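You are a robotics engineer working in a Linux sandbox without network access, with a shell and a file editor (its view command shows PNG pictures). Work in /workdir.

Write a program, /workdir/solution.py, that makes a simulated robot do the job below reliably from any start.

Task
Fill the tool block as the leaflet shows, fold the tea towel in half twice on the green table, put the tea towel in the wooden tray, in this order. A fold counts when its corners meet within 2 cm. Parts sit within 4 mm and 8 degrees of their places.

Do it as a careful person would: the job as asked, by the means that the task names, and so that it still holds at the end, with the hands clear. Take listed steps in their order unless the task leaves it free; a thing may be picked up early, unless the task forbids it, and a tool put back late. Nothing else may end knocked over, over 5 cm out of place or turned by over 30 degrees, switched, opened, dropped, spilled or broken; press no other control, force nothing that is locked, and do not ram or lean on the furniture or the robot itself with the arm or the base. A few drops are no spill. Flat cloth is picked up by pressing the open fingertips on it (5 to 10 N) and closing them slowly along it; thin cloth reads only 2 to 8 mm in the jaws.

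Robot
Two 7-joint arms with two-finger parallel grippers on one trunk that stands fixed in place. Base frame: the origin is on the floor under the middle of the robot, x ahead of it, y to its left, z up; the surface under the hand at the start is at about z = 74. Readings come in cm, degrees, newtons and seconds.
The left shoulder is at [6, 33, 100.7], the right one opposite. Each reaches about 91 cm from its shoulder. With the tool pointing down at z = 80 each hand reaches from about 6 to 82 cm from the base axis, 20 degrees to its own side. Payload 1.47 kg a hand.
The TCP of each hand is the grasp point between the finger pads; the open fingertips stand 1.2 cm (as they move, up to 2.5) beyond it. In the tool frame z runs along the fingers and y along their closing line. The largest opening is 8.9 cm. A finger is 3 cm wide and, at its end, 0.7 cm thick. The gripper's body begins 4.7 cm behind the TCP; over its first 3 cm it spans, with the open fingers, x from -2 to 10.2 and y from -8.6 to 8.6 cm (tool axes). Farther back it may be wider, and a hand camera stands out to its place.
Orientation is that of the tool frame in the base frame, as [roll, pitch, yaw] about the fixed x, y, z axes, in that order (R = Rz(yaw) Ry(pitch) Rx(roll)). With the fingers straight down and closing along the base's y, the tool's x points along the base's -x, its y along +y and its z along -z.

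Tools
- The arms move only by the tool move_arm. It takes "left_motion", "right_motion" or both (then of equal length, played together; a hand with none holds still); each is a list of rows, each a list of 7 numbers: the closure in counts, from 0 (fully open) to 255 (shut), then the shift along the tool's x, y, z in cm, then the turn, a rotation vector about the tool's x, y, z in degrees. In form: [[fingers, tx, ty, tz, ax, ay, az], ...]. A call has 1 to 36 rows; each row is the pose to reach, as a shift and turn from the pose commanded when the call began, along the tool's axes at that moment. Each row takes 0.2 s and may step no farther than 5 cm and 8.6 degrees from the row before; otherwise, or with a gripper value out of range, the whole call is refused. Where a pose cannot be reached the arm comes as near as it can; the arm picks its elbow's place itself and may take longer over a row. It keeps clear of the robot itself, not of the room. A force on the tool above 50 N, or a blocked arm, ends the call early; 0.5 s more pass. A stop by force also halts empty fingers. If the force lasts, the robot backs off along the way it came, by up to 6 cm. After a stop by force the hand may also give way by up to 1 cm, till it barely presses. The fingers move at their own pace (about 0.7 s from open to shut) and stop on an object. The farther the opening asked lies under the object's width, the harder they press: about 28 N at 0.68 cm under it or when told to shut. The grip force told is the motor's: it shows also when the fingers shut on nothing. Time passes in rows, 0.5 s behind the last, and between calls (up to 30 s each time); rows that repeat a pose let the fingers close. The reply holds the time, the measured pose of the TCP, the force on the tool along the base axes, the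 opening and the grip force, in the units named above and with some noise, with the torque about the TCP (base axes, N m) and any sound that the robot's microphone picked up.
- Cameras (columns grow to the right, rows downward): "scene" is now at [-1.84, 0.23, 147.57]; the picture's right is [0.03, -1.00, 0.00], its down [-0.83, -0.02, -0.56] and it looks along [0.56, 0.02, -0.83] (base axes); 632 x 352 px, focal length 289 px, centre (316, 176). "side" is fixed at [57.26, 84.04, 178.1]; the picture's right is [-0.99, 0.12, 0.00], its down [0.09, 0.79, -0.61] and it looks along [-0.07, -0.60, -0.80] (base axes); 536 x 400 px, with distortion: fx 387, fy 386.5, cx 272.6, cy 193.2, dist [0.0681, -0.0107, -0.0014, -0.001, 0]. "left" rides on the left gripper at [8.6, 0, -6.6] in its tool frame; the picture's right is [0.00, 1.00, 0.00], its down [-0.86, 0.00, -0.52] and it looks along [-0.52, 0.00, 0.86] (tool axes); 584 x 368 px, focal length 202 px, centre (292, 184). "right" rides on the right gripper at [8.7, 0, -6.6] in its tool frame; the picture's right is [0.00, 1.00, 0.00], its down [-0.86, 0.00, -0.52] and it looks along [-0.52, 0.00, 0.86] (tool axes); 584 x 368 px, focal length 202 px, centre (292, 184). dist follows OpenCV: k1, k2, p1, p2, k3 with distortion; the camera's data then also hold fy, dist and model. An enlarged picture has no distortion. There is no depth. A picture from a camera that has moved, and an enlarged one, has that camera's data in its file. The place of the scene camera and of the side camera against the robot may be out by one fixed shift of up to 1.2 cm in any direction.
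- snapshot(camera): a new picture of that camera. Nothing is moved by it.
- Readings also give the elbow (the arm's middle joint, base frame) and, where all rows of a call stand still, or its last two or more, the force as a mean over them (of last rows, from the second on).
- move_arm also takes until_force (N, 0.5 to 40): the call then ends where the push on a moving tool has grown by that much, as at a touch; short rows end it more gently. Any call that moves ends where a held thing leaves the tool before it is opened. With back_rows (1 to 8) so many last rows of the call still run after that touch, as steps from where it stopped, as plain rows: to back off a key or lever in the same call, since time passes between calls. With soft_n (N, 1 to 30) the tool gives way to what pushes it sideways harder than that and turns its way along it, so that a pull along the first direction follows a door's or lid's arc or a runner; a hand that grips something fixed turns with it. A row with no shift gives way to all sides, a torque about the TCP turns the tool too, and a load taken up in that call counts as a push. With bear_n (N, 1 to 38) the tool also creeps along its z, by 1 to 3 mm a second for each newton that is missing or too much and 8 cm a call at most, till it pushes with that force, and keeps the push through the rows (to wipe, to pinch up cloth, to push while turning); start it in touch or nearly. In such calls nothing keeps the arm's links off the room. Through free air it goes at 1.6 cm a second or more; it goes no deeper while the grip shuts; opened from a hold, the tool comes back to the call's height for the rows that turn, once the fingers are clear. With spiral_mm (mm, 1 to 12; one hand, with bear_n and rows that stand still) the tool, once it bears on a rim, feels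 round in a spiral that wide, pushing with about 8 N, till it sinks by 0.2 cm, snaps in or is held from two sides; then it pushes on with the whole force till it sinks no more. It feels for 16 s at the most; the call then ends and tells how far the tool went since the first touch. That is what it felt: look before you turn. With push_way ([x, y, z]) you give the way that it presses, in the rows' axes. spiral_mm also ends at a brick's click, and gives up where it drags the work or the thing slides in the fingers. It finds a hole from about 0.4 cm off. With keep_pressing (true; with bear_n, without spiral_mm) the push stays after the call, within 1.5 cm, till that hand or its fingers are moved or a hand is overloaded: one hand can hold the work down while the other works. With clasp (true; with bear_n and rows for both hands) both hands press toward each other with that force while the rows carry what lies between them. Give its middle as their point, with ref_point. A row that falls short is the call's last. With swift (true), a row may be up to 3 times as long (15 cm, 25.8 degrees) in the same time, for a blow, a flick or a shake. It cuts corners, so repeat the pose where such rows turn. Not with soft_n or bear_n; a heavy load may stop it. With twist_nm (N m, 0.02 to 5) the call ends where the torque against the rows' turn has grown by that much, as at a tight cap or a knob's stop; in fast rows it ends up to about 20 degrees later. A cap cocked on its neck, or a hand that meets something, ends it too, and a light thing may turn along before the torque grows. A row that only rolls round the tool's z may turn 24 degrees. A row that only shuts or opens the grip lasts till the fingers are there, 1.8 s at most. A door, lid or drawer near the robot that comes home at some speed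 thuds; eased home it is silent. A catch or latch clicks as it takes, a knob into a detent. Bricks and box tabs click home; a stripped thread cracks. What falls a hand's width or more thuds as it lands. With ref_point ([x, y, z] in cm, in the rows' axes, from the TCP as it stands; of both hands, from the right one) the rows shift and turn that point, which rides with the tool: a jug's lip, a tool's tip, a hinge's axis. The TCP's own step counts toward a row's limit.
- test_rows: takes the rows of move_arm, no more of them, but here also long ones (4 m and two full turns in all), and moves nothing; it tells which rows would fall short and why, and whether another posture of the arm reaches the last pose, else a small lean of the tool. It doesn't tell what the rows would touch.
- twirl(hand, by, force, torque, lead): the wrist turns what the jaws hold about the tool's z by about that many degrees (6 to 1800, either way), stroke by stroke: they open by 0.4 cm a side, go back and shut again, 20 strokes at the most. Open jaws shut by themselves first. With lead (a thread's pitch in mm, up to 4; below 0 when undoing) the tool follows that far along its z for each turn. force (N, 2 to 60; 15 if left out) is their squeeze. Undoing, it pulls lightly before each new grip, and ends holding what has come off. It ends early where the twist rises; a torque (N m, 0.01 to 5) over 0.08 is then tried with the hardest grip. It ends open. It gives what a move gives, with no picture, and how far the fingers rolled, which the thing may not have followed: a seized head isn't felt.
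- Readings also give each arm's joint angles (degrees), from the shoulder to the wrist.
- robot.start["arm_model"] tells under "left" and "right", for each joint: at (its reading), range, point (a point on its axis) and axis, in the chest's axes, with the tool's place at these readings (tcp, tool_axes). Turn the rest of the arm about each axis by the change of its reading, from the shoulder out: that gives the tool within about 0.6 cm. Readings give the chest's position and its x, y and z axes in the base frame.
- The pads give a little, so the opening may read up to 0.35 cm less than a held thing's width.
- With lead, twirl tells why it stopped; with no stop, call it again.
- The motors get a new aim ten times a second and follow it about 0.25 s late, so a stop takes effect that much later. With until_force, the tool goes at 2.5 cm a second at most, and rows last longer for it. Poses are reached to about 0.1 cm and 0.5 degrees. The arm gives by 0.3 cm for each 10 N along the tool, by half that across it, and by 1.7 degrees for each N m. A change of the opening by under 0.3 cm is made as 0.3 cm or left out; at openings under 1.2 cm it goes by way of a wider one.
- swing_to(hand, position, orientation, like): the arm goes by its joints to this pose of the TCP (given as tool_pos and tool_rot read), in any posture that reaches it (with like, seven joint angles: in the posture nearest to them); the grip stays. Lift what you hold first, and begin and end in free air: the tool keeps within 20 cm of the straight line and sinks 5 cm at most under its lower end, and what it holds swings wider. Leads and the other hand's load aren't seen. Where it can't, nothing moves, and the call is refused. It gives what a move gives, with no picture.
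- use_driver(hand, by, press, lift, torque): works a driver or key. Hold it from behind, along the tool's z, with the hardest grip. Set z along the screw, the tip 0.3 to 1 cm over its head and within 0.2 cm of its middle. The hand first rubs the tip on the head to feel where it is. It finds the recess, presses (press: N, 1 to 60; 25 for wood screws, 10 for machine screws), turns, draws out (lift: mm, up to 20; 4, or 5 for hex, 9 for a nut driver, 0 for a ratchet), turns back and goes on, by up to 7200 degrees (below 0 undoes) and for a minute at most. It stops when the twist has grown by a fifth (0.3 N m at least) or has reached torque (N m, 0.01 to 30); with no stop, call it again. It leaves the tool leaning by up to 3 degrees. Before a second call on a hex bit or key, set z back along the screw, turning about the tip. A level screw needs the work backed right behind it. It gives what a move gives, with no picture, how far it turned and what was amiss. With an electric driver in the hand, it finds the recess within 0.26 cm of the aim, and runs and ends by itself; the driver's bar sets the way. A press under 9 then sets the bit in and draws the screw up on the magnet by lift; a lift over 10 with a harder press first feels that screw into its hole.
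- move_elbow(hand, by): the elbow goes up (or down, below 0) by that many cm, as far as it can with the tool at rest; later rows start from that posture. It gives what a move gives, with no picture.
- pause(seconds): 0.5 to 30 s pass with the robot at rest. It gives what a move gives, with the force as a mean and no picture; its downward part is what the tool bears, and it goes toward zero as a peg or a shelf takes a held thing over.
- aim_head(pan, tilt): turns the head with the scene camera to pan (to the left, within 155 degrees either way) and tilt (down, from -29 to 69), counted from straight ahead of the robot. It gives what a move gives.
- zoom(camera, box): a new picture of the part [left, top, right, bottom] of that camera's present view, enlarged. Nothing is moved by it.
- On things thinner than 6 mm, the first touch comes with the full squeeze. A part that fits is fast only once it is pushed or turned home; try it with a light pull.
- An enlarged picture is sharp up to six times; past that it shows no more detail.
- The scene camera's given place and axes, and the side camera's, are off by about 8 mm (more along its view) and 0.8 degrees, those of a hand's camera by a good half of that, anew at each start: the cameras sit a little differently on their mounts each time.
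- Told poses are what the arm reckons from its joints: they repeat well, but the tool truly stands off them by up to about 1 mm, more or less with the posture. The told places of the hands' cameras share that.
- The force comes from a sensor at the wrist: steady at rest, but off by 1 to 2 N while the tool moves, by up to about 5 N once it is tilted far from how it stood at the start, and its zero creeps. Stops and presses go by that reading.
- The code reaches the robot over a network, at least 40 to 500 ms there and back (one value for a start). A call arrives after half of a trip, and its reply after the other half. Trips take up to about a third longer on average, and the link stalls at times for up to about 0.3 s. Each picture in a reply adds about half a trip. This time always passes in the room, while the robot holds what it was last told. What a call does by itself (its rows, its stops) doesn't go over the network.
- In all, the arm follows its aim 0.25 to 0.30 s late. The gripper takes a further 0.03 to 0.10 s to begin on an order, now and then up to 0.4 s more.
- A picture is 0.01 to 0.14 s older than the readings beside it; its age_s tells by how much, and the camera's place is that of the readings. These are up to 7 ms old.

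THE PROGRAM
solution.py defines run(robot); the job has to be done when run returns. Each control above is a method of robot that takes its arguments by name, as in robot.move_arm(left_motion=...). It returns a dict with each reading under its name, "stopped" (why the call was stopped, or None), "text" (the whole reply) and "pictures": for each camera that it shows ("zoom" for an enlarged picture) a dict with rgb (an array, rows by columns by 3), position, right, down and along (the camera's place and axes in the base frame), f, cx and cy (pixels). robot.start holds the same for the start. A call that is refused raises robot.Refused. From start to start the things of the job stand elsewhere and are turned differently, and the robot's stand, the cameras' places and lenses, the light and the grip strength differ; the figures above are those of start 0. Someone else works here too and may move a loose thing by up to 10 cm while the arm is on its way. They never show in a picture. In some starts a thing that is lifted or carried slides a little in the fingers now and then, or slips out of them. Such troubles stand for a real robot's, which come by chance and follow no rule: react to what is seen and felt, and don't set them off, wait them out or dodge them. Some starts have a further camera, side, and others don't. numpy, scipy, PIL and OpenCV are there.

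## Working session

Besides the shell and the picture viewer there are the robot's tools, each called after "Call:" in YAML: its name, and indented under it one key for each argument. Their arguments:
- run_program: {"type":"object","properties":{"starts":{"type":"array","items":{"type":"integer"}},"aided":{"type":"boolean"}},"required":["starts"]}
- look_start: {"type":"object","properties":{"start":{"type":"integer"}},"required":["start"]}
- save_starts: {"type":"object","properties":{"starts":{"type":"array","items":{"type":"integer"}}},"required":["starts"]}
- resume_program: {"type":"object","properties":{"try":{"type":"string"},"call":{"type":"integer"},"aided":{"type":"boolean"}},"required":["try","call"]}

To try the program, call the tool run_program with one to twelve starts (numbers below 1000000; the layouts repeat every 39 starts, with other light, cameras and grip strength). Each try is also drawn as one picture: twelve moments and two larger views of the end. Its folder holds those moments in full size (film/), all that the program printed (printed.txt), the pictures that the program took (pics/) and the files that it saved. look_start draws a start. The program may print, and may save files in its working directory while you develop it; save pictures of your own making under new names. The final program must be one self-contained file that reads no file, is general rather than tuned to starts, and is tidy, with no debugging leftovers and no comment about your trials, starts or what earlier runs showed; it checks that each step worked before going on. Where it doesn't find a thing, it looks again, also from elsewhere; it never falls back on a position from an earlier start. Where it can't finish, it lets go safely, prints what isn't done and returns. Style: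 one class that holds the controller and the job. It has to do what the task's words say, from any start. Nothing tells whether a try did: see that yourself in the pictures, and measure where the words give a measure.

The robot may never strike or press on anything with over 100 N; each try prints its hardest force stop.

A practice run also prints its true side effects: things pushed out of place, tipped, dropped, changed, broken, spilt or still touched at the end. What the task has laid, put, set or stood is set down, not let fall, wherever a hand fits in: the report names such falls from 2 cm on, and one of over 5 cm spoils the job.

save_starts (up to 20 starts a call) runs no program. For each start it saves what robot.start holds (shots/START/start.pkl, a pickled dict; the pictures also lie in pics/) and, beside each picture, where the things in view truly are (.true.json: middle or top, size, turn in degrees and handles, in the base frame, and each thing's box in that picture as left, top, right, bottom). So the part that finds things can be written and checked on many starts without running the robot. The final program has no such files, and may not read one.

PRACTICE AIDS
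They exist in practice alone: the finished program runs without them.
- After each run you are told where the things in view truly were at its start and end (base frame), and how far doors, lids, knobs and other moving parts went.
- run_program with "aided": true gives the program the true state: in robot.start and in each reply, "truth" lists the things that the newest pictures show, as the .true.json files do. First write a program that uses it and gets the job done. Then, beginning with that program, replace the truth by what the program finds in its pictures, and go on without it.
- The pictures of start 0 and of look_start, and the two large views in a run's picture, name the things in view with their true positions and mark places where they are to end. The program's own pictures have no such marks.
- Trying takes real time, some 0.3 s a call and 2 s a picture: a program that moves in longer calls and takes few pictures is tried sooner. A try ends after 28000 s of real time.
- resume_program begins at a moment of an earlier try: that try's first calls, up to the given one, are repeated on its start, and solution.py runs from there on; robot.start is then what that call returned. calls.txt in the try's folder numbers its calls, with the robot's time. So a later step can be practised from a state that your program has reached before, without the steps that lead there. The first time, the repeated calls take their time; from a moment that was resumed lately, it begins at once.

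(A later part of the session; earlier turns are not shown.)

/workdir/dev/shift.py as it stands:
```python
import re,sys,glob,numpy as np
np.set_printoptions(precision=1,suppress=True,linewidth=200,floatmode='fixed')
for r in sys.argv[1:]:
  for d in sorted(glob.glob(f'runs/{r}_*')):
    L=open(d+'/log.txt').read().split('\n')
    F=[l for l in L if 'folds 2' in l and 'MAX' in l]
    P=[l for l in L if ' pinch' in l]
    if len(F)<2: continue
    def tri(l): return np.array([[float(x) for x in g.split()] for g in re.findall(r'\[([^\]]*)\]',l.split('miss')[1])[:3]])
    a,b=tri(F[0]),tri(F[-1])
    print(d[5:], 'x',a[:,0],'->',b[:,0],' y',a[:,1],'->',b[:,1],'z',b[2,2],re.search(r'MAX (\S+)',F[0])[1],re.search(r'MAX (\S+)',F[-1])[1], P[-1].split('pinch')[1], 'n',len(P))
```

```bash
cd /workdir; cat src/d_arm.py; cat dev/exp_g.py; cat dev/exp_f.py; cat dev/exp_t2.py; cat dev/dbg.py
```

```text
# ------------------------------------------------------------------------------ arms and grasps

def arm_chain(start, hand):
    model, chest = start["arm_model"][hand], np.array(start["chest position"])
    axes = unit(model["axis"])
    cross = np.array([np.cross(np.eye(3), axis) for axis in axes])
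    return Record(rest=np.radians(model["at"]), limits=np.radians(model["range"]), axes=axes, cross=cross,
                  cross2=cross @ cross, points=model["point"] + chest, tcp=model["tcp"] + chest,
                  tool=np.transpose(model["tool_axes"]), side=1 if hand == "left" else -1)


def forward(arm, joints):
    """For each row of joint angles: the TCP, the hand's axes, and each joint's place and axis."""
    change = (joints - arm.rest)[..., None, None]
    turns = np.eye(3) + np.sin(change) * arm.cross + (1 - np.cos(change)) * arm.cross2
    rotation, shift, points, axes = np.tile(np.eye(3), (len(joints), 1, 1)), 0, [], []
    for k in range(7):
        points.append(rotation @ arm.points[k] + shift)
        axes.append(rotation @ arm.axes[k])
        rotation = rotation @ turns[:, k]
        shift = points[-1] - rotation @ arm.points[k]
    return rotation @ arm.tcp + shift, rotation @ arm.tool, np.stack(points, 1), np.stack(axes, 1)


def jacobian(tcp, points, axes):
    """How each joint moves the hand: shift (in units of 30 cm) and turn."""
    return np.concatenate([np.cross(axes, tcp[:, None] - points) / 30, axes], axis=2)


def inverse(arm, joints, pose, rounds):
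    """Each row of joint angles brought to the pose by the least change, and whether it got there."""
    free = np.ones_like(joints)
    for _ in range(rounds):
        tcp, rotation, points, axes = forward(arm, joints)
        spin = Rotation.from_matrix(pose[1] @ rotation.transpose(0, 2, 1)).as_rotvec()
        error = np.hstack([(pose[0] - tcp) / 30, spin])
        slopes = jacobian(tcp, points, axes) * free[..., None]
        step = slopes @ np.linalg.solve(slopes.transpose(0, 2, 1) @ slopes + 1e-4 * np.eye(6), error[..., None])
        wanted = joints + step[..., 0] * 0.4 / np.maximum(abs(step).max(axis=1), 0.4)
        joints = np.clip(wanted, *arm.limits.T)
        free *= joints == wanted
    return joints, np.linalg.norm(error, axis=1) < 0.01


def ease(arm, path):
    """How well a joint path keeps off the joints' limits, stretched poses and a low elbow."""
    tcp, _, points, axes = forward(arm, path)
    room = np.degrees(np.minimum(path - arm.limits[:, 0], arm.limits[:, 1] - path).min())
    weakest = np.linalg.svd(jacobian(tcp, points, axes), compute_uv=False).min()
    return min(room, 25) / 2 + 150 * min(weakest, 0.3) + (points[:, 3, 2] - points[:, 0, 2]).min()


def follow(arm, joints, poses):
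    """The joint paths along the poses, from those rows of joint angles that can follow them."""
    paths = joints[:, None]
    for pose in dense(poses, 3, 6)[1:]:
        joints, good = inverse(arm, paths[:, -1], pose, 5)
        good &= abs(joints - paths[:, -1]).max(axis=1) < 0.9
        good &= joints[:, 3] > np.minimum(STRETCHED, paths[:, -1, 3] - 0.01)
        paths = np.concatenate([paths, joints[:, None]], axis=1)[good]
        if not len(paths):
            break
    return paths


def postures(arm, poses):
    """Joint paths along the poses, elbow up, from many first postures."""
    way = -arm.side * np.radians(heading(poses[0][0] - arm.points[0]))
    seeds = np.array([(way - swivel, -0.3, swivel, 1.8, wrist, 1.3, roll) for swivel, wrist, roll in
                      product(np.radians(np.arange(-90, 91, 30)), (-0.8, 0.8), (-2.2, 0, 2.2))])
    joints, good = inverse(arm, seeds, poses[0], 25)
    good &= joints[:, 3] > STRETCHED
    return follow(arm, joints[good], poses) if good.any() else []


def link_points(arm, joints):
    """Points along the arm from the shoulder to the wrist, for each row of joint angles."""
    _, rotation, points, axes = forward(arm, joints)
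    forearm = points[:, 4] + axes[:, 4] * ((points[:, 3] - points[:, 4]) * axes[:, 4]).sum(axis=1, keepdims=True)
    wrist = [points[:, 6] - back * rotation[:, :, 2] for back in (9.7, 5.0)]
    corners = [points[:, 1], points[:, 2], points[:, 3], forearm, points[:, 4], *wrist]
    return np.concatenate([np.linspace(a, b, n + 1, axis=1)[:, 1:] for a, b, n in
                           zip(corners, corners[1:], (4, 1, 1, 6, 2, 1))], axis=1)


def dense(poses, step, degrees):
    return [poses[0]] + [pose for a, b in zip(poses, poses[1:]) for pose in between(a, b, step, degrees)]


def clearance(clouds, bodies, enough=3.0):
    """The least distance from the bodies of point clouds, an array of (clouds, points, 3)."""
    middles = clouds.mean(axis=1)
    sizes = np.linalg.norm(clouds - middles[:, None], axis=2).max(axis=1)
    centres, extents = np.array([body.centre for body in bodies]), [body.extent for body in bodies]
    gaps = (np.linalg.norm(middles[:, None] - centres, axis=2) - sizes[:, None]).min(axis=0) - extents
    for body in compress(bodies, gaps < enough):
        near = distance_to(body, middles) - sizes < enough
        if near.any():
            enough = min(enough, distance_to(body, clouds[near]).min())
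    return enough


def hand_clearance(poses, width, bodies, load=None):
    """How clear of the bodies the hand stays on its way through the poses, with a load if given."""
    pieces = hand_pieces(round(width, 1))
    groups = [np.vstack([pieces[k] for k in group]) for group in ((0, 1, 2, 6, 7, 8), (3, 4, 5, 9, 10, 11), (12, 13), (14, 15, 16))]
    if load is not None:
        groups.append(part_points(load.colour, load.foot, load.axis))
    positions, axes = map(np.array, zip(*dense(poses, 1.0, 4)))
    least = 3.0
    for points in groups:
        least = clearance(positions[:, None] + points @ axes.transpose(0, 2, 1), bodies, least)
    return least


def part_points(colour, foot, axis):
    kind = KIND[colour]
    rim = arc_outline(foot, frame_along(axis), kind.radius, np.arange(0, 360, 45))[0]
    return np.vstack([rim + s * axis for s in np.linspace(0, kind.length, 12)])


def grip_width(colour, own_axis):
    """How wide a part is between the fingers, given its axis in the hand's frame."""
    return KIND[colour].length if abs(own_axis[1]) > 0.7 else 2 * KIND[colour].radius


def load_of(colour, pose, foot, axis):
    """A part as the hand at this pose holds it.

    Its foot and axis are in the hand's frame. At lean the hand holds it upright, which is of use
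    only if it can_stand; with the axes level the hand holds it as it lay, pointing along x.
    """
    width = grip_width(colour, axis @ pose[1])
    endwise = width == KIND[colour].length
    own = unit(axis @ pose[1] * (Y if endwise else X + Z))
    lean = float(np.degrees(np.arctan2(-own[0], -own[2])))
    return Record(colour=colour, width=width, axis=own, foot=(foot - pose[0]) @ pose[1] * (X + Z) - own * Y * width / 2,
                  lean=lean, can_stand=not endwise and -25 < lean < 60, level=turn(Z, -heading(axis)) @ pose[1])


def pose_for(load, foot, axes):
    """The hand's pose that has the load's foot at this place."""
    return foot - axes @ load.foot, axes


def grasp_pose(colour, foot, axis, yaw, lean):
    """The hand's pose that takes a part: a standing one by its upper half, a lying one from the table up."""
    kind, axes = KIND[colour], hand_axes(yaw, lean)
    width = grip_width(colour, axis @ axes)
    tip = foot + axis * (width / 2 if width == kind.length else kind.grip)
    if axis[2] < 0.7:
        tip[2] = TABLE + kind.gap + 1.6 * abs(np.sin(np.radians(lean)))
    return tip_pose(tip, axes, width)


def hover_pose(colour, grasp):
    """The pose above a grasp from which the part is looked at, high enough to show a vial's cap from above."""
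    kind = KIND[colour]
    return shifted(grasp, (kind.hover + (kind is VIAL) * np.clip(8 * grasp[1][2, 2] + 7.5, 0, 2.5)) * Z)


def grasp_angles(colour, axis, outward):
    """The (yaw, lean) pairs that can take a part, likeliest first; outward is its heading from the shoulder."""
    if axis[2] > 0.7:
        pairs = product((0, -20, 20, -40, 40, -65, 65, -90, 90, -135, 135, 180), (0, 15, 30, 40, 48))
        return [(outward + aside, lean) for aside, lean in sorted(pairs, key=lambda p: abs(p[0]) + 1.5 * p[1])]
    pairs = [(0, -47), (0, -52), (0, -42), (0, -35), (0, 0), (0, -20), (180, 0)]
    if KIND[colour] is VIAL:
        pairs += [(0, 25), (0, 45), (180, 25), (180, 45), *product((90, -90), (0, 25, 45))]
    return [(heading(axis) + aside, lean) for aside, lean in pairs]


def tip_pose(tip, axes, opening=0.0):
    """The hand's pose that has the middle between its fingertips at this place."""
    return tip - axes[:, 2] * fingertip(opening), axes


def pinch_pose(edge, opening, step):
    """The hand's pose at an edge of the cloth, with its inner fingertip so much higher than the outer."""
    gap = max(opening, 1.2)
    tilt = np.clip(np.arcsin(step / (gap + 0.7)), 0, 0.26)
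    tip = edge.spot - edge.inward * gap / 2 + Z * (gap / 2 + 0.7) * np.sin(tilt)
    return tip_pose(tip, turn(np.cross(edge.inward, Z), np.degrees(tilt)) @ edge.axes, gap)


def cloth_edge(side, point, inward, folds):
    """An edge for the arm of this side to pinch: the inner fingertip's spot, the hand's axes and its opening."""
    bite = PINCHES[folds].bite
    return Record(spot=point + bite * inward, inward=inward, axes=hand_axes(heading(inward) - 90 * side),
                  bite=bite, opening=bite + 1.5)


def fold_way(start, end, height, drop, axes):
    """The arch on which pinched cloth is laid over from start to end, both on the table."""
    arch = ((0.05, 3), (0.25, 0.75 * height), (0.5, height), (0.72, 0.8 * height), (0.92, drop + 2), (1, drop))
    return [tip_pose(start + (end - start) * share + up * Z, axes) for share, up in arch]


def stroke_way(pose, inward, reach, drop, tilt):
    """The way on which the open fingers stroke a turned-up edge flat, the leading one raised by a tilt."""
    start = pose[0] + pose[1][:, 2] * fingertip(RELEASE) - drop * Z
    raised, axes = start + Z * (RELEASE / 2 + 0.7) * np.sin(np.radians(tilt)), turn(np.cross(inward, Z), tilt) @ pose[1]
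    return [tip_pose(start + 0.5 * inward, pose[1], RELEASE),
            *(tip_pose(raised + way * inward, axes, RELEASE) for way in (2.5, reach))]


def closed_edge(corners):
    """The ends of the twice folded towel's closed long edge, which faces away from the robot or to its right."""
    sides = np.roll(corners, -1, axis=0) - corners
    first = np.argmax((sides @ (X + Y) > 0) * np.linalg.norm(sides, axis=1))
    return corners[first], corners[first] + sides[first]


def tray_way(edge, corners, tray):
    """The way on which the folded towel is drawn by its closed edge over the rim and into the tray."""
    onward = turn(Z, wrap(tray[2], 180)) @ -Y
    spin = turn(Z, heading(onward) - heading(-edge.inward))
    end = place(tray, (0, 0, 0)) + spin @ (edge.spot - corners.mean(axis=0)) + 0.7 * onward
    return [tip_pose(edge.spot + (end - edge.spot) * share + up * Z, spin @ edge.axes) for share, up in CROSSING]


def free_routes(start, goal, width, bodies, load=None):
    """Ways between two poses, low and short ones first.

    They keep the hand well clear of the bodies, except on its way straight up and straight down.
    """
    def room(*poses):
        return hand_clearance(poses, width, bodies, load)

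    leaving, arriving = (min(0.3, room(pose) - 0.15) for pose in (start, goal))
    if norm(start[0] - goal[0]) < 2.5 and room(start, goal) > min(leaving, arriving):
        yield [goal]
    lowest, inward = min(start[0][2], goal[0][2]), unit((35 - start[0][0], -start[0][1], 0))
    choices = product((0, 2, 4, 6.5, 9, 12, 16, 20, 25), ((0, 0), (7, 0), (15, 0), (0, 6)))
    for rise, (back, away) in sorted(choices, key=lambda c: c[0] + 0.8 * c[1][0] + 3 * c[1][1]):
        first, last = (shifted(pose, max(lowest + rise - pose[0][2], 0) * Z) for pose in (start, goal))
        first = shifted(first, away * inward)
        middle = shifted(between(first, last, 1, 1, 2)[0], -back * X)
        if room(first, middle, last) > 1.2 and room(start, first) > leaving and room(last, goal) > arriving:
            yield [first, middle, last, goal]


def split_route(route, distance):
    """A route from its first pose on, in two parts; the second begins so far from its end."""
    for k in range(1, len(route)):
        for pose in between(route[k - 1], route[k], 1, 180):
            if norm(pose[0] - route[-1][0]) < distance:
                return [*route[1:k], pose], route[k:]
    return route[1:], []


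def viewpoints():
    """The round of viewpoints without end, each time a little different."""
    chance = np.random.default_rng(0)
    yield from VIEWPOINTS
    for hand, *view in cycle(VIEWPOINTS):
        yield hand, *(view + chance.uniform(-1, 1, 4) * (6, 8, 4, 30))


def perch(pose):
    """A place in free air near the robot, from which the arm can change its posture."""
    return np.clip(pose[0], (36, -36, TABLE + 30), (50, 42, TABLE + 30)), pose[1]
def MAIN(s):
    s.press_on = lambda poses, force, f=s.press_on: {h: d + V.get('lift', 0) * Z for h, d in f({h: shifted(p, V.get('lift', 0) * Z) for h, p in poses.items()}, force).items()}
    P = PINCHES[2]; P.bite = V.get('bite', P.bite); P.press = V.get('press', P.press); P.step = V.get('step', P.step); P.share = V.get('share', P.share)
    setup(s); s.calibrate('right')
    corners = s.look_at_towel()
    tags = []
    first, last = closed_edge(corners); along, tray = unit(last - first), s.where('tray')
    F = turn(Z, heading(along) - 90)
    def shot(tag):
        r = s.robot.snapshot(camera='right'); s.robot.take(r)
        cv2.imwrite(f'z_{tag}.png', cv2.resize(r['pictures']['right']['rgb'][50:300, 125:459, ::-1], (440, 330))); tags.append(tag)
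        t = s.tc(); log(tag, f"w {s.width('right')}", f1((t[0] - first) @ F), *[f1((q - t[0]) @ F) for q in t[1:]], f'MAX {max(norm(a - b) for a in t for b in t):.2f}')
    middle = (first + last) / 2 - V.get('off', 0.6) * along
    edge = cloth_edge(1, middle, np.cross(Z, along), 2)
    if 'span' in V: edge.opening = V['span']
    send = s.send
    def spy(paths, **o):
        if 'bear_n' in o and len(paths['right']) > 10:
            ops = np.maximum(s.opening['right'], V.get('least', 0)); s.opening['right'] = edge.opening; shot('pressed')
            for a, b in V.get('cuts', [(0, 99)]):
                s.opening['right'] = ops[a:b]; r = send({'right': paths['right'][a:b]}, **o); shot(f'c{a}')
            return r
        return send(paths, **o)
    s.send = spy
    s.pinch({"right": edge}, {"right": tray_way(edge, corners, tray)}, corners, 2)
    s.draw({"right": [tip_pose(edge.spot + back * edge.inward + up * Z, edge.axes) for back, up in ((0, 2), (1.2, 5))]}); shot('lift')
    way = tray_way(edge, corners, s.where('tray'))
    s.draw({'right': way[:2]}); shot('w2'); s.draw({'right': way[2:]}); shot('end')
    s.opening['right'] = np.linspace(1.5, RELEASE, 5); s.send({'right': [s.pose('right')] * 5}); shot('open')
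    s.lift_off(['right']); shot('off')
    ims = [cv2.imread(f'z_{k}.png') for k in tags]; ims += [ims[0] * 0] * (-len(ims) % 4)
    cv2.imwrite('sheet.png', cv2.resize(np.vstack([np.hstack(ims[i:i + 4]) for i in range(0, len(ims), 4)]), None, fx=.8, fy=.8, interpolation=cv2.INTER_AREA))
def MAIN(s):
    PINCHES[1].bite = V.get('bite', 4.0); setup(s); s.calibrate('right')
    c = s.look_at_towel()
    tags = []
    def shot(tag):
        r = s.robot.snapshot(camera='right'); s.robot.take(r)
        cv2.imwrite(f'z_{tag}.png', cv2.resize(r['pictures']['right']['rgb'][90:300, 152:432, ::-1], (440, 330))); tags.append(tag)
        t = s.tc(); log(tag, f"w {s.width('right')}", f1(s.pose('right')[0]), *[f1(q - TABLE * Z) for q in t])
    near_right, far_right, far_left, near_left = c
    inward = unit(near_right - near_left); away = np.cross(Z, inward)
    edge = cloth_edge(-1, near_left + INSET * away, inward, 1)
    end = near_right + (INSET + 0.2) * away - (edge.bite - 0.1) * inward
    way = fold_way(edge.spot - 0.5 * inward, end, 15, 2.0, edge.axes)
    stroked = stroke_way(way[-1], inward, 7, 0.5, 0)[-1]
    def done():
        ims = [cv2.imread(f'z_{k}.png') for k in tags]; ims += [ims[0] * 0] * (-len(ims) % 4)
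        cv2.imwrite('sheet.png', cv2.resize(np.vstack([np.hstack(ims[i:i + 4]) for i in range(0, len(ims), 4)]), None, fx=.75, fy=.75, interpolation=cv2.INTER_AREA))
    send = s.send
    def spy(paths, **o):
        if 'bear_n' in o and len(paths['right']) > 10:
            ops = s.opening['right']; s.opening['right'] = edge.opening; shot('pressed')
            for a, b in V.get('cuts', [(0, 99)]):
                s.opening['right'] = ops[a:b]; r = send({'right': paths['right'][a:b]}, **o); shot(f'c{a}')
            return r
        return send(paths, **o)
    s.send = spy
    s.pinch({"right": edge}, {"right": [*way, stroked, shifted(stroked, 8 * Z)]}, c, 1)
    if V.get('stop'): return done()
    s.draw({'right': way}); shot('w')
    s.opening['right'] = np.linspace(1.5, RELEASE, 5); s.send({'right': [s.pose('right')] * 5}); shot('open')
    s.glide({'right': stroke_way(s.pose('right'), inward, 7, .5, 0)}, .7)
    s.lift_off(['right']); s.look_at_towel()
    done()
def MAIN(s):
    for h in HANDS: s.calibrate(h)
    for h in HANDS: s.note_furniture(s.picture(h, s.robot.start['pictures'][h]), h)
    t = s.robot.T; tb = t['green table_top']['top']; B = t['tool block']; W = t['wooden tray_top']
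    s.remember('near edge', tb[0] - 39, .1); s.remember('right edge', tb[1] - 59, .1); s.remember('block', np.array([*B['centre'][:2], B['yaw'], 0]), 1)
    if 'tray' not in s.seen: s.remember('tray', np.array([*W['top'][:2], W['yaw'] + 90]), 100)
    if 'towel' not in s.seen: s.remember('towel', np.array([*t['tea towel']['centre'][:2], 90]), 100)
    s.put_towel_away()
# ---- development wrapper: logs to log.txt, compares with the truth in aided runs
import time, traceback, pickle, builtins
np.set_printoptions(precision=2, suppress=True, linewidth=220)
LOG = open('log.txt', 'w')
def log(*a):
    builtins.print(*a, file=LOG, flush=True)
def print(*a):
    log('!!', *a)
LEN = dict(red=15.2, blue=14.2, yellow=14.2, purple=14.8, pink=15.0)
TNAME = {c: ('little ' + n if c in TOOLS else n) for c, n in NAMES.items()}
class Spy:
    def __init__(s, robot):
        s.r, s.start, s.Refused, s.n, s.T, s.t, s.npic, s.recs = robot, robot.start, robot.Refused, 0, {}, 0, 0, []
        s.take(robot.start)
    def take(s, r):
        for t in r.get('truth') or []:
            k = t['name'] + ('_top' if 'top' in t else '')
            o = s.T.get(k)
            if o and 'centre' in t and 'shirt' not in k and 'towel' not in k and norm(np.subtract(t['centre'], o['centre'])) > 1.5 and k not in s.busy:
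                log(f'   [{s.n}] truth moved', k, o['centre'], '->', t['centre'], t.get('yaw'), t.get('tilt'))
            s.T[k] = t
    busy = ()
    def __getattr__(s, name):
        def call(**kw):
            s.n += 1
            r = getattr(s.r, name)(**kw)
            s.t = r.get('time_s', s.t); s.take(r)
            if r.get('pictures'): s.npic += 1
            if r.get('stopped') and 'as much as was asked' not in r['stopped']: log(f'   [{s.n}] stopped:', r['stopped'][:160])
            i = r['text'].lower().find('sound')
            if i >= 0: log(f'   [{s.n}]', r['text'][i:i + 100].replace('\n', ' '))
            return r
        return call
class Dev(Job):
    def say(s, *a): log(f'[{s.robot.n} p{s.robot.npic} t{s.robot.t:.0f}]', *a)
    def tr(s, colour): return s.robot.T.get(TNAME[colour])
    def err(s, colour, foot, axis):
        t = s.tr(colour)
        if not t: return ''
        return f"err {foot + axis * LEN.get(colour, 6) / 2 - t['centre']} yaw {t['yaw']} tilt {t['tilt']}"
    inhand = {}
    def send(s, paths, **o):
        r = super().send(paths, **o)
        if 'spiral_mm' in o: s.say(' SPIRAL', s.reading['text'][:200].replace('\n', ' '))
        elif 'push_way' in o: s.say(' PUSH', s.pose('left')[0] - paths['left'][0][0])
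        for h, L in s.load.items():
            t = L and s.tr(L.colour)
            if t:
                p, R = s.pose(h); c = (t['centre'] - p) @ R; o = s.inhand.get(h)
                if o and o[0] is L and norm(c - o[1]) > 0.25:
                    s.say(' SLID', L.colour, 'hand', c - o[1], 'base', R @ (c - o[1]), 'tilt', t['tilt'], f'exp {np.degrees(np.arccos((R @ L.axis)[2])):.0f}', 'w', s.width(h), 'h', f'{p[2] - TABLE:.0f}')
                    o = None
                if not o or o[0] is not L: s.inhand[h] = (L, c)
        return r
    def picture(s, hand, raw=None):
        raw = raw or s.robot.snapshot(camera=hand)['pictures'][hand]
        s.robot.recs.append(dict(n=s.robot.n, hand=hand, raw={**raw, 'rgb': cv2.imencode('.png', raw['rgb'])[1]}, reading={k: v for k, v in s.reading.items() if k not in ('pictures', 'text', 'truth', 'arm_model')},
                                 truth=dict(s.robot.T), mount=s.mount[hand], load=pickle.dumps(s.load), seen=pickle.dumps(s.seen), seated=set(s.seated)))
        return super().picture(hand, raw)
    def look_round(s):
        super().look_round()
        s.say('mounts', s.mount['left'], s.mount['right'], 'missing', s.missing())
        for c in KIND:
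            if c in s.seen and s.tr(c) and norm((s.where(c)[0] + s.where(c)[1] * LEN.get(c, 6) / 2 - s.tr(c)['centre'])) > 0.6: s.say('survey', c, s.err(c, *s.where(c)))
    def pick(s, plan):
        s.robot.busy = ()
        s.say('pick', plan.colour, plan.hand, 'aside' * plan.aside, f'yaw {plan.yaw:.0f} lean {plan.lean} open {plan.opening:.1f}')
        super().pick(plan)
    def note_parts(s, pic, expected=None, **k):
        m = s.missing(); r = super().note_parts(pic, expected, **k)
        if r: s.robot.busy = (TNAME[expected],); s.say(' hover', s.err(expected, *s.where(expected)))
        for c in (m - s.missing()) & KIND.keys():
            if s.failures[c]: s.say(' refound', c, *(['in hole'] if c in s.seated else [*s.where(c), s.err(c, *s.where(c))]))
        return r
    def measure_load(s, pic, hand):
        L = s.load[hand]; f = L.foot
        super().measure_load(pic, hand)
        p, R = s.pose(hand)
        s.say(' load', L.foot - f, s.err(L.colour, p + R @ L.foot, R @ L.axis))
    def note_block(s, pic, hand):
        r = super().note_block(pic, hand); t = s.robot.T.get('tool block')
        if s.load[hand] and (not r or not t or norm((s.where('block')[:2] - t['centre'][:2])) > 0.12): s.say(' block', r, s.where('block') - [*t['centre'][:2], t['yaw'], 0] if t else s.where('block'))
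        return r
    def let_go(s, hand, opening):
        L = s.load[hand]; p, R = s.pose(hand)
        if L: s.say(' let go at', p + R @ L.foot - (s.seat(L.colour) if not L.aside else 0))
        super().let_go(hand, opening)
    def insert(s, hand, way):
        c = s.load[hand].colour; super().insert(hand, way); t = s.robot.T.get('tool block')
        if c in s.seated: s.say(' seated', s.err(c, s.seat(c), Z), f"dyaw {wrap(s.tr(c)['yaw'] - t['yaw'], 180):.0f}" if t and c in TOOLS else '')
    def look_from(s, *a):
        if s.seated or s.failures: s.say(' look', a[0], np.array(a[1:]).round(), s.missing())
        return super().look_from(*a)
    def swing(s, hand, pose, posture):
        super().swing(hand, pose, posture); s.say(' swing', hand, np.degrees(s.joints(hand)[0] - posture).round())
    def tc(s): return np.array(s.robot.T['tea towel']['own_corners']) if 'tea towel' in s.robot.T else None
    def look_at_towel(s):
        c = super().look_at_towel(); t = s.tc(); n = folds_of(c, 9)
        msg = f'towel folds {n} sides {np.linalg.norm(c - np.roll(c, -1, axis=0), axis=1).round(1)}'
        if t is not None:
            if n == 0: msg += f' err {(c - t)[:, :2].ravel().round(1)}'
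            elif n == 1: msg += f' err {(c - t)[[0, 3], :2].ravel().round(1)} miss {t[1] - t[0]} {t[2] - t[3]}'
            W = s.robot.T['wooden tray_top']
            if n == 2:
                F = turn(Z, wrap(W['yaw'] + 90, 180) - 90) if norm(t[0] - W['top']) < 15 and t[0][2] > 74.45 else np.eye(3)
                msg += f' miss {(t[1] - t[0]) @ F} {(t[2] - t[0]) @ F} {(t[3] - t[0]) @ F} MAX {max(norm(a - b) for a in t for b in t):.2f}'
            if n == 2: msg += f" tray err {wrap(s.where('tray') - [*W['top'][:2], W['yaw'] + 90], 180).round(1)} off {((s.robot.T['tea towel']['centre'] - np.array(W['top'])) @ turn(Z, W['yaw'] + 90))[:2].round(1)}"
        s.say(msg); return c
    def load_share(s, hand, edge, rest):
        r = super().load_share(hand, edge, rest); s.shares = getattr(s, 'shares', []) + [round(float(r), 2)]; return r
    def pinch(s, edges, *a):
        s.shares = []
        try: super().pinch(edges, *a)
        finally: s.say(' pinch', s.shares, [s.width(h) for h in edges])
    def draw(s, ways, step=1.5):
        t = s.tc(); super().draw(ways, step)
        if t is not None and len(ways) == 2 and len(ways['right']) == 1: s.say(' drawn', (s.tc() - t)[[0, 3], :2].ravel(), f"{s.pose('right')[0][0] - s.p0:.1f}")
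    def draw_aside(s, c, f): s.say(' aside', f, round(s.lack_of_room(c, f), 1)); super().draw_aside(c, f)
    def fold_lengthwise(s, c): s.p0 = c[1][0] - 4.6; super().fold_lengthwise(c)
def run(robot):
    job = Dev(Spy(robot)); t0 = time.time()
    try:
        MAIN(job)
    except Exception:
        log(traceback.format_exc())
    job.say('END', f'real {time.time() - t0:.0f}', 'cpu', round(time.process_time()))
    pickle.dump(job.robot.recs, open('recs.pkl', 'wb'))
def MAIN(job): job.run()
```

```bash
cd /workdir; sed -n 1,370p src/e_job.py
```

```text
# -------------------------------------------------------------------------------------- the job

class Job:
    """The controller of both arms, what they have seen on the table, and the steps of the job.

    A step that finds that it didn't work raises RuntimeError; the job then looks and tries anew.
    """

    def __init__(self, robot):
        self.robot, self.reading = robot, robot.start
        self.arms = {hand: arm_chain(robot.start, hand) for hand in HANDS}
        self.opening = {hand: self.width(hand) for hand in HANDS}
        self.lens = {hand: (robot.start["pictures"][hand]["position"] - self.pose(hand)[0]) @ self.pose(hand)[1]
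                     for hand in HANDS}
        self.mount = {hand: np.zeros(6) for hand in HANDS}
        self.balance = dict.fromkeys(HANDS)
        self.load = dict.fromkeys(HANDS)
        self.seen = {}
        self.seated, self.offered = set(), set()  # parts in their holes, and those that have been over them
        self.failures = Counter()
        self.viewpoints, self.leads = viewpoints(), []  # where to look from; the leads come first
        self.unfound = set()
        self.hindered = set()
        self.troubles = (RuntimeError, robot.Refused, LookupError, ValueError, cv2.error)

    # ---------------------------------------------------------------------- readings and motion

    def pose(self, hand):
        axes = Rotation.from_euler("xyz", self.reading[f"{hand}_tool_rot"], degrees=True).as_matrix()
        return np.array(self.reading[f"{hand}_tool_pos"]), axes

    def joints(self, hand):
        return np.radians([self.reading[f"{hand}_joint angles"]])

    def width(self, hand):
        return self.reading[f"{hand}_width"]

    def send(self, paths, **options):
        """One call of move_arm, with a row for each pose of the hands' paths."""
        motions = {}
        for hand, path in paths.items():
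            position, axes = self.pose(hand)
            openings = np.broadcast_to(self.opening[hand], len(path))
            motions[f"{hand}_motion"] = [
                [round(255 * (1 - min(opening / FULL_OPENING, 1))), *((p - position) @ axes).tolist(),
                 *np.degrees(turn_between(axes, r) @ axes).tolist()] for (p, r), opening in zip(path, openings)]
            self.opening[hand] = float(openings[-1])
        self.reading = self.robot.move_arm(**motions, **options)
        self.check_loads()
        return self.reading["stopped"]

    def check_loads(self):
        """Notices by the opening when a load is gone, or has slid so far that it hangs by its cap or stem."""
        for hand, load in self.load.items():
            if load and self.width(hand) < 0.25:
                self.load[hand] = None
                self.lose(load.colour, self.pose(hand)[0])
                raise RuntimeError(f"the {NAMES[load.colour]} slipped out of the fingers")
            if load and not load.hangs and self.width(hand) < load.gripped - 0.17:
                load.foot, load.hangs = load.foot - KIND[load.colour].slide * load.axis, True
                raise RuntimeError(f"the {NAMES[load.colour]} has slid far in the fingers")

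    def move(self, hand, poses, step=4.0, **options):
        """Goes through the poses in straight lines; gives the reason if it was stopped."""
        path = [self.pose(hand)]
        for pose in poses:
            if norm(pose[0] - path[-1][0]) > 0.02 or norm(turn_between(path[-1][1], pose[1])) > 0.002:
                path += between(path[-1], pose, step, 6.5) + [pose]
        for first in range(1, len(path), 22):
            rows = path[first:first + 22]
            if self.send({hand: rows + rows[-1:]}, **options):
                return self.reading["stopped"]
        return None

    def glide(self, ways, step, **options):
        """Takes the hands through their poses together without a halt; gives the reason if it was stopped."""
        paths = {hand: [self.pose(hand)] for hand in ways}
        for poses in zip(*ways.values()):
            count = max(len(between(paths[hand][-1], pose, step, 6.5)) for hand, pose in zip(ways, poses))
            for hand, pose in zip(ways, poses):
                paths[hand] += between(paths[hand][-1], pose, step, 6.5, count)
        for first in range(1, max(map(len, paths.values())), 35):
            rows = {hand: path[first:first + 35] for hand, path in paths.items()}
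            if self.send({hand: path + path[-1:] for hand, path in rows.items()}, **options):
                return self.reading["stopped"]
        return None

    def go(self, hand, poses, step=4.0, **options):
        """A move that has to get there."""
        stopped = self.move(hand, poses, step, **options)
        position, axes = self.pose(hand)
        if stopped or norm(position - poses[-1][0]) > 0.7 or norm(turn_between(axes, poses[-1][1])) > 0.05:
            if not options:
                self.hindered.add(hand)
            raise RuntimeError(f"the {hand} hand didn't get through ({stopped or 'it fell short'})")

    def set_opening(self, hand, opening):
        if abs(opening - self.opening[hand]) > 0.01:
            self.opening[hand] = opening
            self.send({hand: [self.pose(hand)]})

    def obstacles(self, hand, without=()):
        """What this hand has to keep clear of."""
        bodies = [solid((60, 0, TABLE - 20), np.eye(3), (200, 200, 20), -0.3)]
        if "near edge" in self.seen:
            bodies.append(solid((self.where("near edge") + TABLE_SIZE[0] + 20, 0, 120), np.eye(3), (20, 200, 80)))
        if "right edge" in self.seen:
            bodies.append(solid((60, self.where("right edge") - 20, 120), np.eye(3), (200, 20, 80), 1.0))
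        for name, size, margin in (("block", BLOCK_SIZE, 0.0), ("tray", TRAY_SIZE, 1.0)):
            if name in self.seen and name not in without:
                pose = self.where(name)
                bodies.append(solid(place(pose, Z * size[2] / 2), turn(Z, pose[2]), size / 2, margin))
        if "leaflet" in self.seen:
            pose, (depth, width, height) = self.where("leaflet"), LEAFLET_SIZE
            for side in (-1, 1):
                axes = turn(Z, pose[2]) @ turn(Y, -side * np.degrees(np.arctan2(depth / 2, height)))
                half = (0.1, width / 2 + 0.7, np.hypot(depth / 2, height) / 2)
                bodies.append(solid(place(pose, (side * depth / 4, 0, height / 2)), axes, half, 0.7))
        for colour in KIND.keys() - set(without):
            if colour in self.seated:
                bodies += part_solids(colour, self.seat(colour), turn(Z, self.where("block")[2]))
            elif colour in self.seen:
                foot, axis = self.where(colour)
                bodies += part_solids(colour, foot, frame_along(axis), 0.1)
        if "other arm" in without:
            return bodies
        other = OTHER[hand]
        position, axes = self.pose(other)
        bodies.append(solid(position + axes @ (3, 0, -8), axes, (8, 8.6, 10.5), 2.0))
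        links = link_points(self.arms[other], self.joints(other))[0]
        return bodies + [solid(point, np.eye(3), (0, 0, 0), LINK_RADIUS + 2) for point in links[2:]]

    def path_is_safe(self, hand, path, bodies):
        """Whether the arm's links stay clear along a joint path, or at least come little nearer."""
        links = link_points(self.arms[hand], path)
        needed = min(LINK_RADIUS, clearance(links[:1], bodies, LINK_RADIUS) - 0.3)
        return clearance(links, bodies, LINK_RADIUS) >= needed

    def good_postures(self, hand, poses, bodies):
        """Joint angles at the first pose from which the arm can follow the others, best first."""
        arm = self.arms[hand]

        def merit(path):
            return ease(arm, path) - 2 * abs(path[0] - self.joints(hand)).max()

        for path in sorted(postures(arm, poses), key=merit, reverse=True):
            if clearance(link_points(arm, path), bodies, LINK_RADIUS + 1) > LINK_RADIUS + 0.7:
                yield path[0]

    def can_follow(self, hand, poses, without=()):
        bodies = self.obstacles(hand, [*without, "other arm"])
        return next(self.good_postures(hand, poses, bodies), None) is not None

    def route_to(self, hand, goal, then, bodies):
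        """A clear route to the goal that lets the arm go on through then, and the ease of it all."""
        start = self.pose(hand)
        for route in islice(free_routes(start, goal, self.width(hand), bodies, self.load[hand]), 6):
            for path in follow(self.arms[hand], self.joints(hand), [start, *route]):
                for onward in follow(self.arms[hand], path[-1:], [goal, *then]):
                    if self.path_is_safe(hand, np.vstack([path, onward]), bodies):
                        return route, ease(self.arms[hand], onward)
        return None, -np.inf

    def travel(self, hand, goal, then=(), watch=None):
        """Takes the hand to the goal through free air, in a posture that can go on through then.

        watch is called while the hand is still well short of the goal.
        """
        bodies = self.obstacles(hand)
        route, merit = self.route_to(hand, goal, then, bodies)
        if route and merit < 45 and not self.load[hand]:
            best = max((ease(self.arms[hand], path) for path in postures(self.arms[hand], [goal, *then])), default=0)
            wanting = merit < best - 15
        else:
            wanting = route is None
        if wanting or hand in self.hindered:
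            self.hindered.discard(hand)
            self.change_posture(hand, goal, then, bodies)
            route = self.route_to(hand, goal, then, bodies)[0]
        if route is None:
            self.back_off(hand)
            raise RuntimeError(f"the {hand} hand has no clear way")
        step = 3.0 if self.load[hand] else 4.5
        if watch:
            first, route = split_route([self.pose(hand), *route], 15)
            self.go(hand, first, step)
            watch()
        self.go(hand, route, step)

    def back_off(self, hand):
        """Draws a hand that is down among the things gently back along its fingers."""
        position, axes = self.pose(hand)
        if position[2] < TABLE + 20:
            self.move(hand, [(position - 4 * axes[:, 2] + Z, axes)], 0.5, until_force=6)

    def change_posture(self, hand, goal, then, bodies):
        """Brings the arm, high above the table, into a posture that suits the goal, if need be by way of a plain one."""
        start = self.pose(hand)
        for spot in (perch(start), shifted(start, max(TABLE + 24 - start[0][2], 0) * Z)):
            route = self.route_to(hand, spot, (), bodies)[0]
            if route:
                self.go(hand, route, 4.5)
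                if not self.swing_for(hand, goal, then, bodies):
                    self.swing_for(hand, (np.array([46, 20 * self.arms[hand].side, TABLE + 30]), DOWN), (), bodies)
                    self.swing_for(hand, goal, then, bodies)
                return

    def swing_for(self, hand, goal, then, bodies):
        """Swings the arm to a perch from which it can go to the goal and on; tells whether it found a safe way."""
        arm, width, load = self.arms[hand], self.width(hand), self.load[hand]
        for shift in ((0, 0, 0), (3, 12 * arm.side, 0), (9, 0, -5)):
            rest = shifted(perch(goal), shift)
            for route in islice(free_routes(rest, goal, width, bodies, load), 3):
                for posture in self.good_postures(hand, [rest, *route, *then], bodies):
                    line = np.linspace(self.joints(hand)[0], posture, 25)
                    poses = list(zip(*forward(arm, line)[:2]))
                    if self.path_is_safe(hand, line, bodies) and hand_clearance(poses, width, bodies, load) > 2:
                        self.swing(hand, rest, posture)
                        return True
        return False

    def swing(self, hand, pose, posture):
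        angles = Rotation.from_matrix(pose[1]).as_euler("xyz", degrees=True)
        self.reading = self.robot.swing_to(hand=hand, position=pose[0].tolist(), orientation=angles.tolist(),
                                           like=np.degrees(posture).tolist())
        if self.reading["stopped"]:
            raise RuntimeError(f"the {hand} arm was stopped in its swing ({self.reading['stopped']})")

    def park(self, hand):
        side = self.arms[hand].side
        spot = np.array([34.0, 48.0 if side > 0 else -36.0, TABLE + 30])
        if norm(self.pose(hand)[0] - spot) > 1:
            self.travel(hand, (spot, hand_axes(30 * side)))

    # ----------------------------------------------------------------------------------- looking

    def eye(self, hand):
        position, axes = self.pose(hand)
        return position + axes @ self.lens[hand]

    def calibrate(self, hand):
        """Finds how the hand's camera really sits, from the open fingers in its picture."""
        self.set_opening(hand, FULL_OPENING)
        for box in ([117, 130, 467, 350], [92, 110, 492, 362], [0, 0, 584, 368]):
            raw = self.robot.zoom(camera=hand, box=box)["pictures"]["zoom"]
            pic = develop(raw, self.eye(hand), np.zeros(6), self.balance[hand])
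            mount = fit_mount(pic, self.pose(hand), self.width(hand))
            if mount is not None:
                self.mount[hand] = mount
                return True
        return False

    def picture(self, hand, raw=None):
        """A picture of the hand's camera, with the robot and the leaflet marked as not free."""
        raw = raw or self.robot.snapshot(camera=hand)["pictures"][hand]
        pic = develop(raw, self.eye(hand), self.mount[hand], self.balance[hand])
        self.balance[hand] = pic.balance
        for seen_hand in HANDS:
            position, axes = self.pose(seen_hand)
            pieces = hand_pieces(round(self.width(seen_hand), 1))
            for piece in pieces[:-3] if seen_hand == hand else pieces:
                pic.free *= 1 - silhouette(pic, position + piece @ axes.T, 0.1 if seen_hand == hand else 1.0)
        links = link_points(self.arms[OTHER[hand]], self.joints(OTHER[hand]))[0]
        for ends in zip(links, links[1:]):
            pic.free *= 1 - silhouette(pic, np.array(ends), LINK_RADIUS)
        return pic

    def where(self, name):
        return self.seen[name].place

    def seat(self, colour):
        """Where the part's foot stands when it is home in its hole."""
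        return place(self.where("block"), HOLES[colour] - KIND[colour].hole_depth * Z)

    def remember(self, name, found, doubt, moved=False):
        """Keeps a sighting, unless an earlier one, still believed, was much surer."""
        if found is not None and (moved or name not in self.seen or doubt < 1.3 * self.seen[name].doubt):
            self.seen[name] = Record(place=found, doubt=doubt)

    def lose(self, name, spot):
        """Notes that a thing has to be looked for, first from around this spot."""
        if name in self.seen:
            self.seen[name].doubt = np.inf
        hand = "left" if spot[1] > -8 else "right"
        outward = heading(spot - self.arms[hand].points[0])
        for back, height, aside in ((3, 21, 0), (3, 17, 55), (3, 17, -55), (14, 20, 0), (-9, 20, 0), (4, 19, 160)):
            x, y = spot[:2] - back * turn(Z, outward)[:2, 0]
            self.leads.append((hand, x, y, height, outward + aside * self.arms[hand].side))

    def without_parts(self, pic, hand):
        """The picture with the seated parts and the hand's load marked as not free."""
        clouds = [part_points(colour, self.seat(colour), Z) for colour in self.seated]
        if self.load[hand]:
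            (position, axes), load = self.pose(hand), self.load[hand]
            clouds.append(position + part_points(load.colour, load.foot, load.axis) @ axes.T)
        return covered(pic, clouds, 0.1)

    def note_block(self, pic, hand):
        """Finds the block where it was, else anywhere in the picture; tells whether it did."""
        pose, moved = None, False
        if "block" in self.seen:
            pose = fit_block(self.without_parts(pic, hand), self.where("block"))
        if pose is None:
            pose = search_block(pic, partial(self.before_leaflet, pic))
            pose = None if pose is None else fit_block(pic, pose)
            moved = pose is not None and "block" in self.seen and norm((pose - self.where("block"))[:2]) > 2
        if pose is None:
            return False
        self.remember("block", pose, max(norm(place(pose, Z) - pic.origin), 28), moved)
        return True

    def before_leaflet(self, pic, points):
        """Which points on the table the leaflet doesn't hide in this picture."""
        points = np.asarray(points)[..., :2]
        if "leaflet" not in self.seen or not points.size:
            return np.ones(points.shape[:-1], bool)
        pose = self.where("leaflet")
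        hidden = silhouette(pic, place(pose, leaflet_points()), 0.5).astype(np.float32)
        pixels = project(pic, np.concatenate([points, np.full_like(points[..., :1], TABLE + 2)], axis=-1))
        return (sample(hidden, pixels) < 0.5) | ((points - pose[:2]) @ turn(Z, pose[2])[:2, 0] < -LEAFLET_SIZE[0] / 2)

    def open_table(self, points, margin=0.5, things=("block", "tray", "leaflet", "towel")):
        """Which points lie on the table, clear of these things."""
        points = np.asarray(points)
        good = np.ones(points.shape[:-1], bool)
        for axis, name in enumerate(("near edge", "right edge")):
            if name in self.seen:
                good &= abs(points[..., axis] - self.where(name) - TABLE_SIZE[axis] / 2) < TABLE_SIZE[axis] / 2 - margin + 2
        sizes = {"block": BLOCK_SIZE, "tray": TRAY_SIZE, "leaflet": LEAFLET_SIZE, "towel": TOWEL_SIZE}
        for name in self.seen.keys() & things:
            good &= ~within_footprint(self.where(name)[:3], sizes[name], points, margin)
        return good

    def note_edges(self, pic, doubt):
        """Notes the table's edges; green that begins well inside a known edge begins behind something."""
        for name, edge in zip(("near edge", "right edge"), find_table(pic)):
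            if edge is not None and (name not in self.seen or edge < self.where(name) + self.seen[name].doubt):
                self.remember(name, edge, doubt)

    def note_furniture(self, pic, hand):
        self.note_edges(pic, 0.3)
        if "near edge" in self.seen:
            pose, score = find_leaflet(pic, self.where("near edge"))
            self.remember("leaflet", pose, 1.5 / max(score, 0.01) ** 3, score > 0.65)
        self.note_block(pic, hand)
        self.note_tray(pic)
        self.remember("towel", *find_towel(pic, lambda points: self.before_leaflet(pic, points)
                                           & self.open_table(points, 0, ("block", "leaflet"))))

    def note_tray(self, pic):
        """Finds the tray where it was, or else where it has been moved to."""
        rough = search_tray(pic, self.where("block") if "block" in self.seen else None)
        pose, score = fit_tray(pic, self.where("tray"), 0) if "tray" in self.seen else (None, 0)
        moved = False
        if rough is not None or pose is not None:
            other, other_score = fit_tray(pic, pose, 12) if rough is None else fit_tray(pic, rough, 2)
            if other_score > max(1.3 * score + 0.06, 0.22):
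                pose, score, moved = other, other_score, True
        if score > 0.22:
            self.remember("tray", pose, norm(place(pose, Z) - pic.origin) / score, moved)

    def loose_parts(self):
        return [colour for colour in KIND if colour not in self.seated
                and all(not load or load.colour != colour for load in self.load.values())]

    def note_parts(self, pic, expected=None):
        """Takes over what the picture shows of the loose parts; tells whether it found the expected one.
```

```bash
cd /workdir; grep -n "^def " src/b_geo.py | tr '\n' ' ' | cut -c1-3000; echo; sed -n '/^def find_tray/,$p' src/c_find.py; python dev/shift.py 045 049; cat dev/x.sh; cat dev/tw.sh; cat dev/last.sh
```

```text
5:def unit(v): 10:def norm(v): 14:def turn(axis, degrees): 18:def turn_between(a, b): 23:def heading(v): 27:def wrap(angle, period=360): 31:def hand_axes(yaw, lean=0.0): 36:def shifted(pose, shift): 40:def between(a, b, step, degrees, count=None): 48:def place(pose, own): 53:def within_footprint(pose, size, points, margin=0.0): 58:def box_corners(size): 62:def solid(centre, axes, half, margin=0.0, round_=False): 68:def distance_to(body, points): 77:def frame_along(axis): 83:def part_solids(colour, foot, frame, margin=0.0): 94:def fingertip(width): 100:def hand_pieces(width): 128:def finger_outline(width): 141:def arc_outline(centre, frame, radius, angles, bulge=0.0): 148:def cylinder_outline(eye, foot, axis, radius, length, sides, ends=(0.0, 0.0), span=70): 165:def develop(raw, eye, mount, balance=None): 189:def project(pic, points): 194:def sample(image, pixels): 203:def colour_map(pic, name): 217:def silhouette(pic, points, grow=0.0): 229:def covered(pic, clouds, grow): 237:def top_view(pic, image, height): 244:def blobs(mask, least_area): 251:def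 bounding_box(points): 257:def outline_pixels(pic, outline): 267:def fit_outline(pic, model, start, spread, reaches, inside, prior=None): 305:def fit_mount(pic, hand_pose, width): 

045_start15600 x [ 0.0 -0.4  0.3] -> [0.4 0.2 1.3]  y [ 0.4 -1.0 -0.9] -> [ 0.5 -0.9 -0.7] z 1.0 1.73 1.79  [-0.45, -0.28, 0.09, -0.51] [0.72] n 3
045_start15601 x [ 0.1 -0.5  0.0] -> [1.9 2.1 3.6]  y [ 0.3 -0.8  0.1] -> [ -0.9 -15.0 -14.5] z 0.4 1.37 15.15  [0.03, 0.02, 0.22] [1.04] n 3
045_start15604 x [ 0.0 -0.4  0.0] -> [-0.1 -0.6 -2.8]  y [ 0.4 -0.7  0.3] -> [ 0.3 -0.4  0.1] z 0.1 1.47 2.82  [-0.23, 0.09, 0.12] [1.12] n 3
045_start15610 x [0.1 0.0 0.5] -> [0.1 0.0 0.6]  y [ 0.3 -0.3 -0.5] -> [ 0.4 -0.3 -0.2] z 1.0 1.48 1.17  [0.35] [0.92] n 3
045_start15611 x [ 0.2 -0.2  0.1] -> [1.1 0.9 0.4]  y [ 0.4 -0.8 -0.1] -> [ 0.0 -1.2 -0.1] z 0.6 1.34 1.54  [0.18] [0.53] n 3
045_start15619 x [ 0.2 -1.1  0.1] -> [ 0.2 -0.6  0.8]  y [ 0.3 -0.3 -1.1] -> [ 0.1 -0.5 -1.2] z 0.9 1.75 1.68  [0.38] [1.32] n 3
045_start15621 x [ 0.3 -0.6  0.6] -> [0.4 0.2 1.5]  y [ 0.3 -0.2 -0.9] -> [ 0.2 -0.5 -1.0] z 1.0 1.71 2.04  [-0.33, -0.16, -0.15, -0.45] [0.87] n 3
045_start15631 x [ 0.4 -0.3  0.2] -> [ 0.4 -0.2 -0.1]  y [ 0.2 -0.4  0.4] -> [ 0.2 -0.3  0.7] z 1.0 1.37 1.22  [-0.03, -0.05, 0.27] [0.89] n 3
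049_start15601 x [ 0.2 -0.5 -0.4] -> [0.8 0.7 1.9]  y [ 0.5 -0.5  0.5] -> [ 0.3 -0.6 -0.4] z 0.9 1.45 2.10  [0.03] [1.32] n 3
049_start15604 x [ 0.0 -0.2 -0.2] -> [0.1 0.0 0.6]  y [ 0.5 -0.7  0.2] -> [ 0.6 -0.6  0.2] z 0.9 1.27 1.24  [0.2] [0.64] n 3
049_start15621 x [ 0.3 -0.1  0.2] -> [ 0.3  0.0 -0.5]  y [ 0.4 -0.1  0.7] -> [ 0.4 -0.2  1.5] z 0.9 1.40 1.85  [0.1] [0.95] n 3
049_start15649 x [ 0.1 -0.5 -0.5] -> [0.7 1.1 1.1]  y [ 0.5 -0.4  0.5] -> [ 0.4 -0.5  0.9] z 1.0 1.48 1.69  [0.11] [1.4] n 3
049_start15650 x [0.2 0.6 0.0] -> [ 0.7 -1.5  0.0]  y [ 0.6 -1.9 -1.1] -> [ 0.1 -1.4 -1.0] z 0.8 2.54 2.67  [0.6, 0.65, 0.7] [3.29] n 4
049_start15658 x [ 0.2 -0.2 -0.4] -> [2.3 2.7 1.6]  y [ 0.6 -4.2 -0.9] -> [ 0.0 -4.8 -0.4] z 0.6 4.82 5.52  [0.37] [1.48] n 3
049_start15669 x [ 0.1 -0.2 -0.1] -> [ 0.2  0.1 -0.1]  y [ 0.5 -0.5  0.4] -> [ 0.6 -0.3  1.0] z 1.0 1.46 1.49  [-0.33, -0.15] [1.12] n 3
049_start15675 x [ 0.1 -0.3 -0.1] -> [0.3 0.0 0.9]  y [ 0.4 -0.8  0.2] -> [ 0.5 -0.7  0.2] z 0.9 1.30 1.44  [-0.4, -0.09] [1.25] n 3
#!/bin/bash
python dev/build.py dev/dbg.py dev/exp_h.py dev/exp_$1.py "V=dict($2)" dev/resume.py >/dev/null
#!/bin/bash
for d in runs/$1_*; do echo "== ${d#*start}"; grep -vE "drawn|folds 0|END|left the tool|swing|hover| load|let go|block True|\] pick|seated|SLID|mounts|survey" $d/log.txt | head -${2:-14} | sed -E 's/ +/ /g; s/\[ /[/g; s/ \]/]/g;s/([ (\[-])0\./\1./g; s/\[[0-9]+ p[0-9]+ t[0-9]+\] //; s/towel folds/F/; s/sides \[[^]]*\]//; s/ err \[[^]]*\]//; s/ miss//; s/ tray off/ off/' | awk '/pinch/{printf "%s |", $0; next}{print}' | cut -c1-150; done
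#!/bin/bash
d=$(ls -d runs/* | tail -1); echo $d; sed -E 's/ +/ /g; s/\[ /[/g; s/ \]/]/g;s/([ (\[-])0\./\1./g' $d/log.txt | cut -c1-170; cp $d/sheet.png view/a.png 2>/dev/null
```

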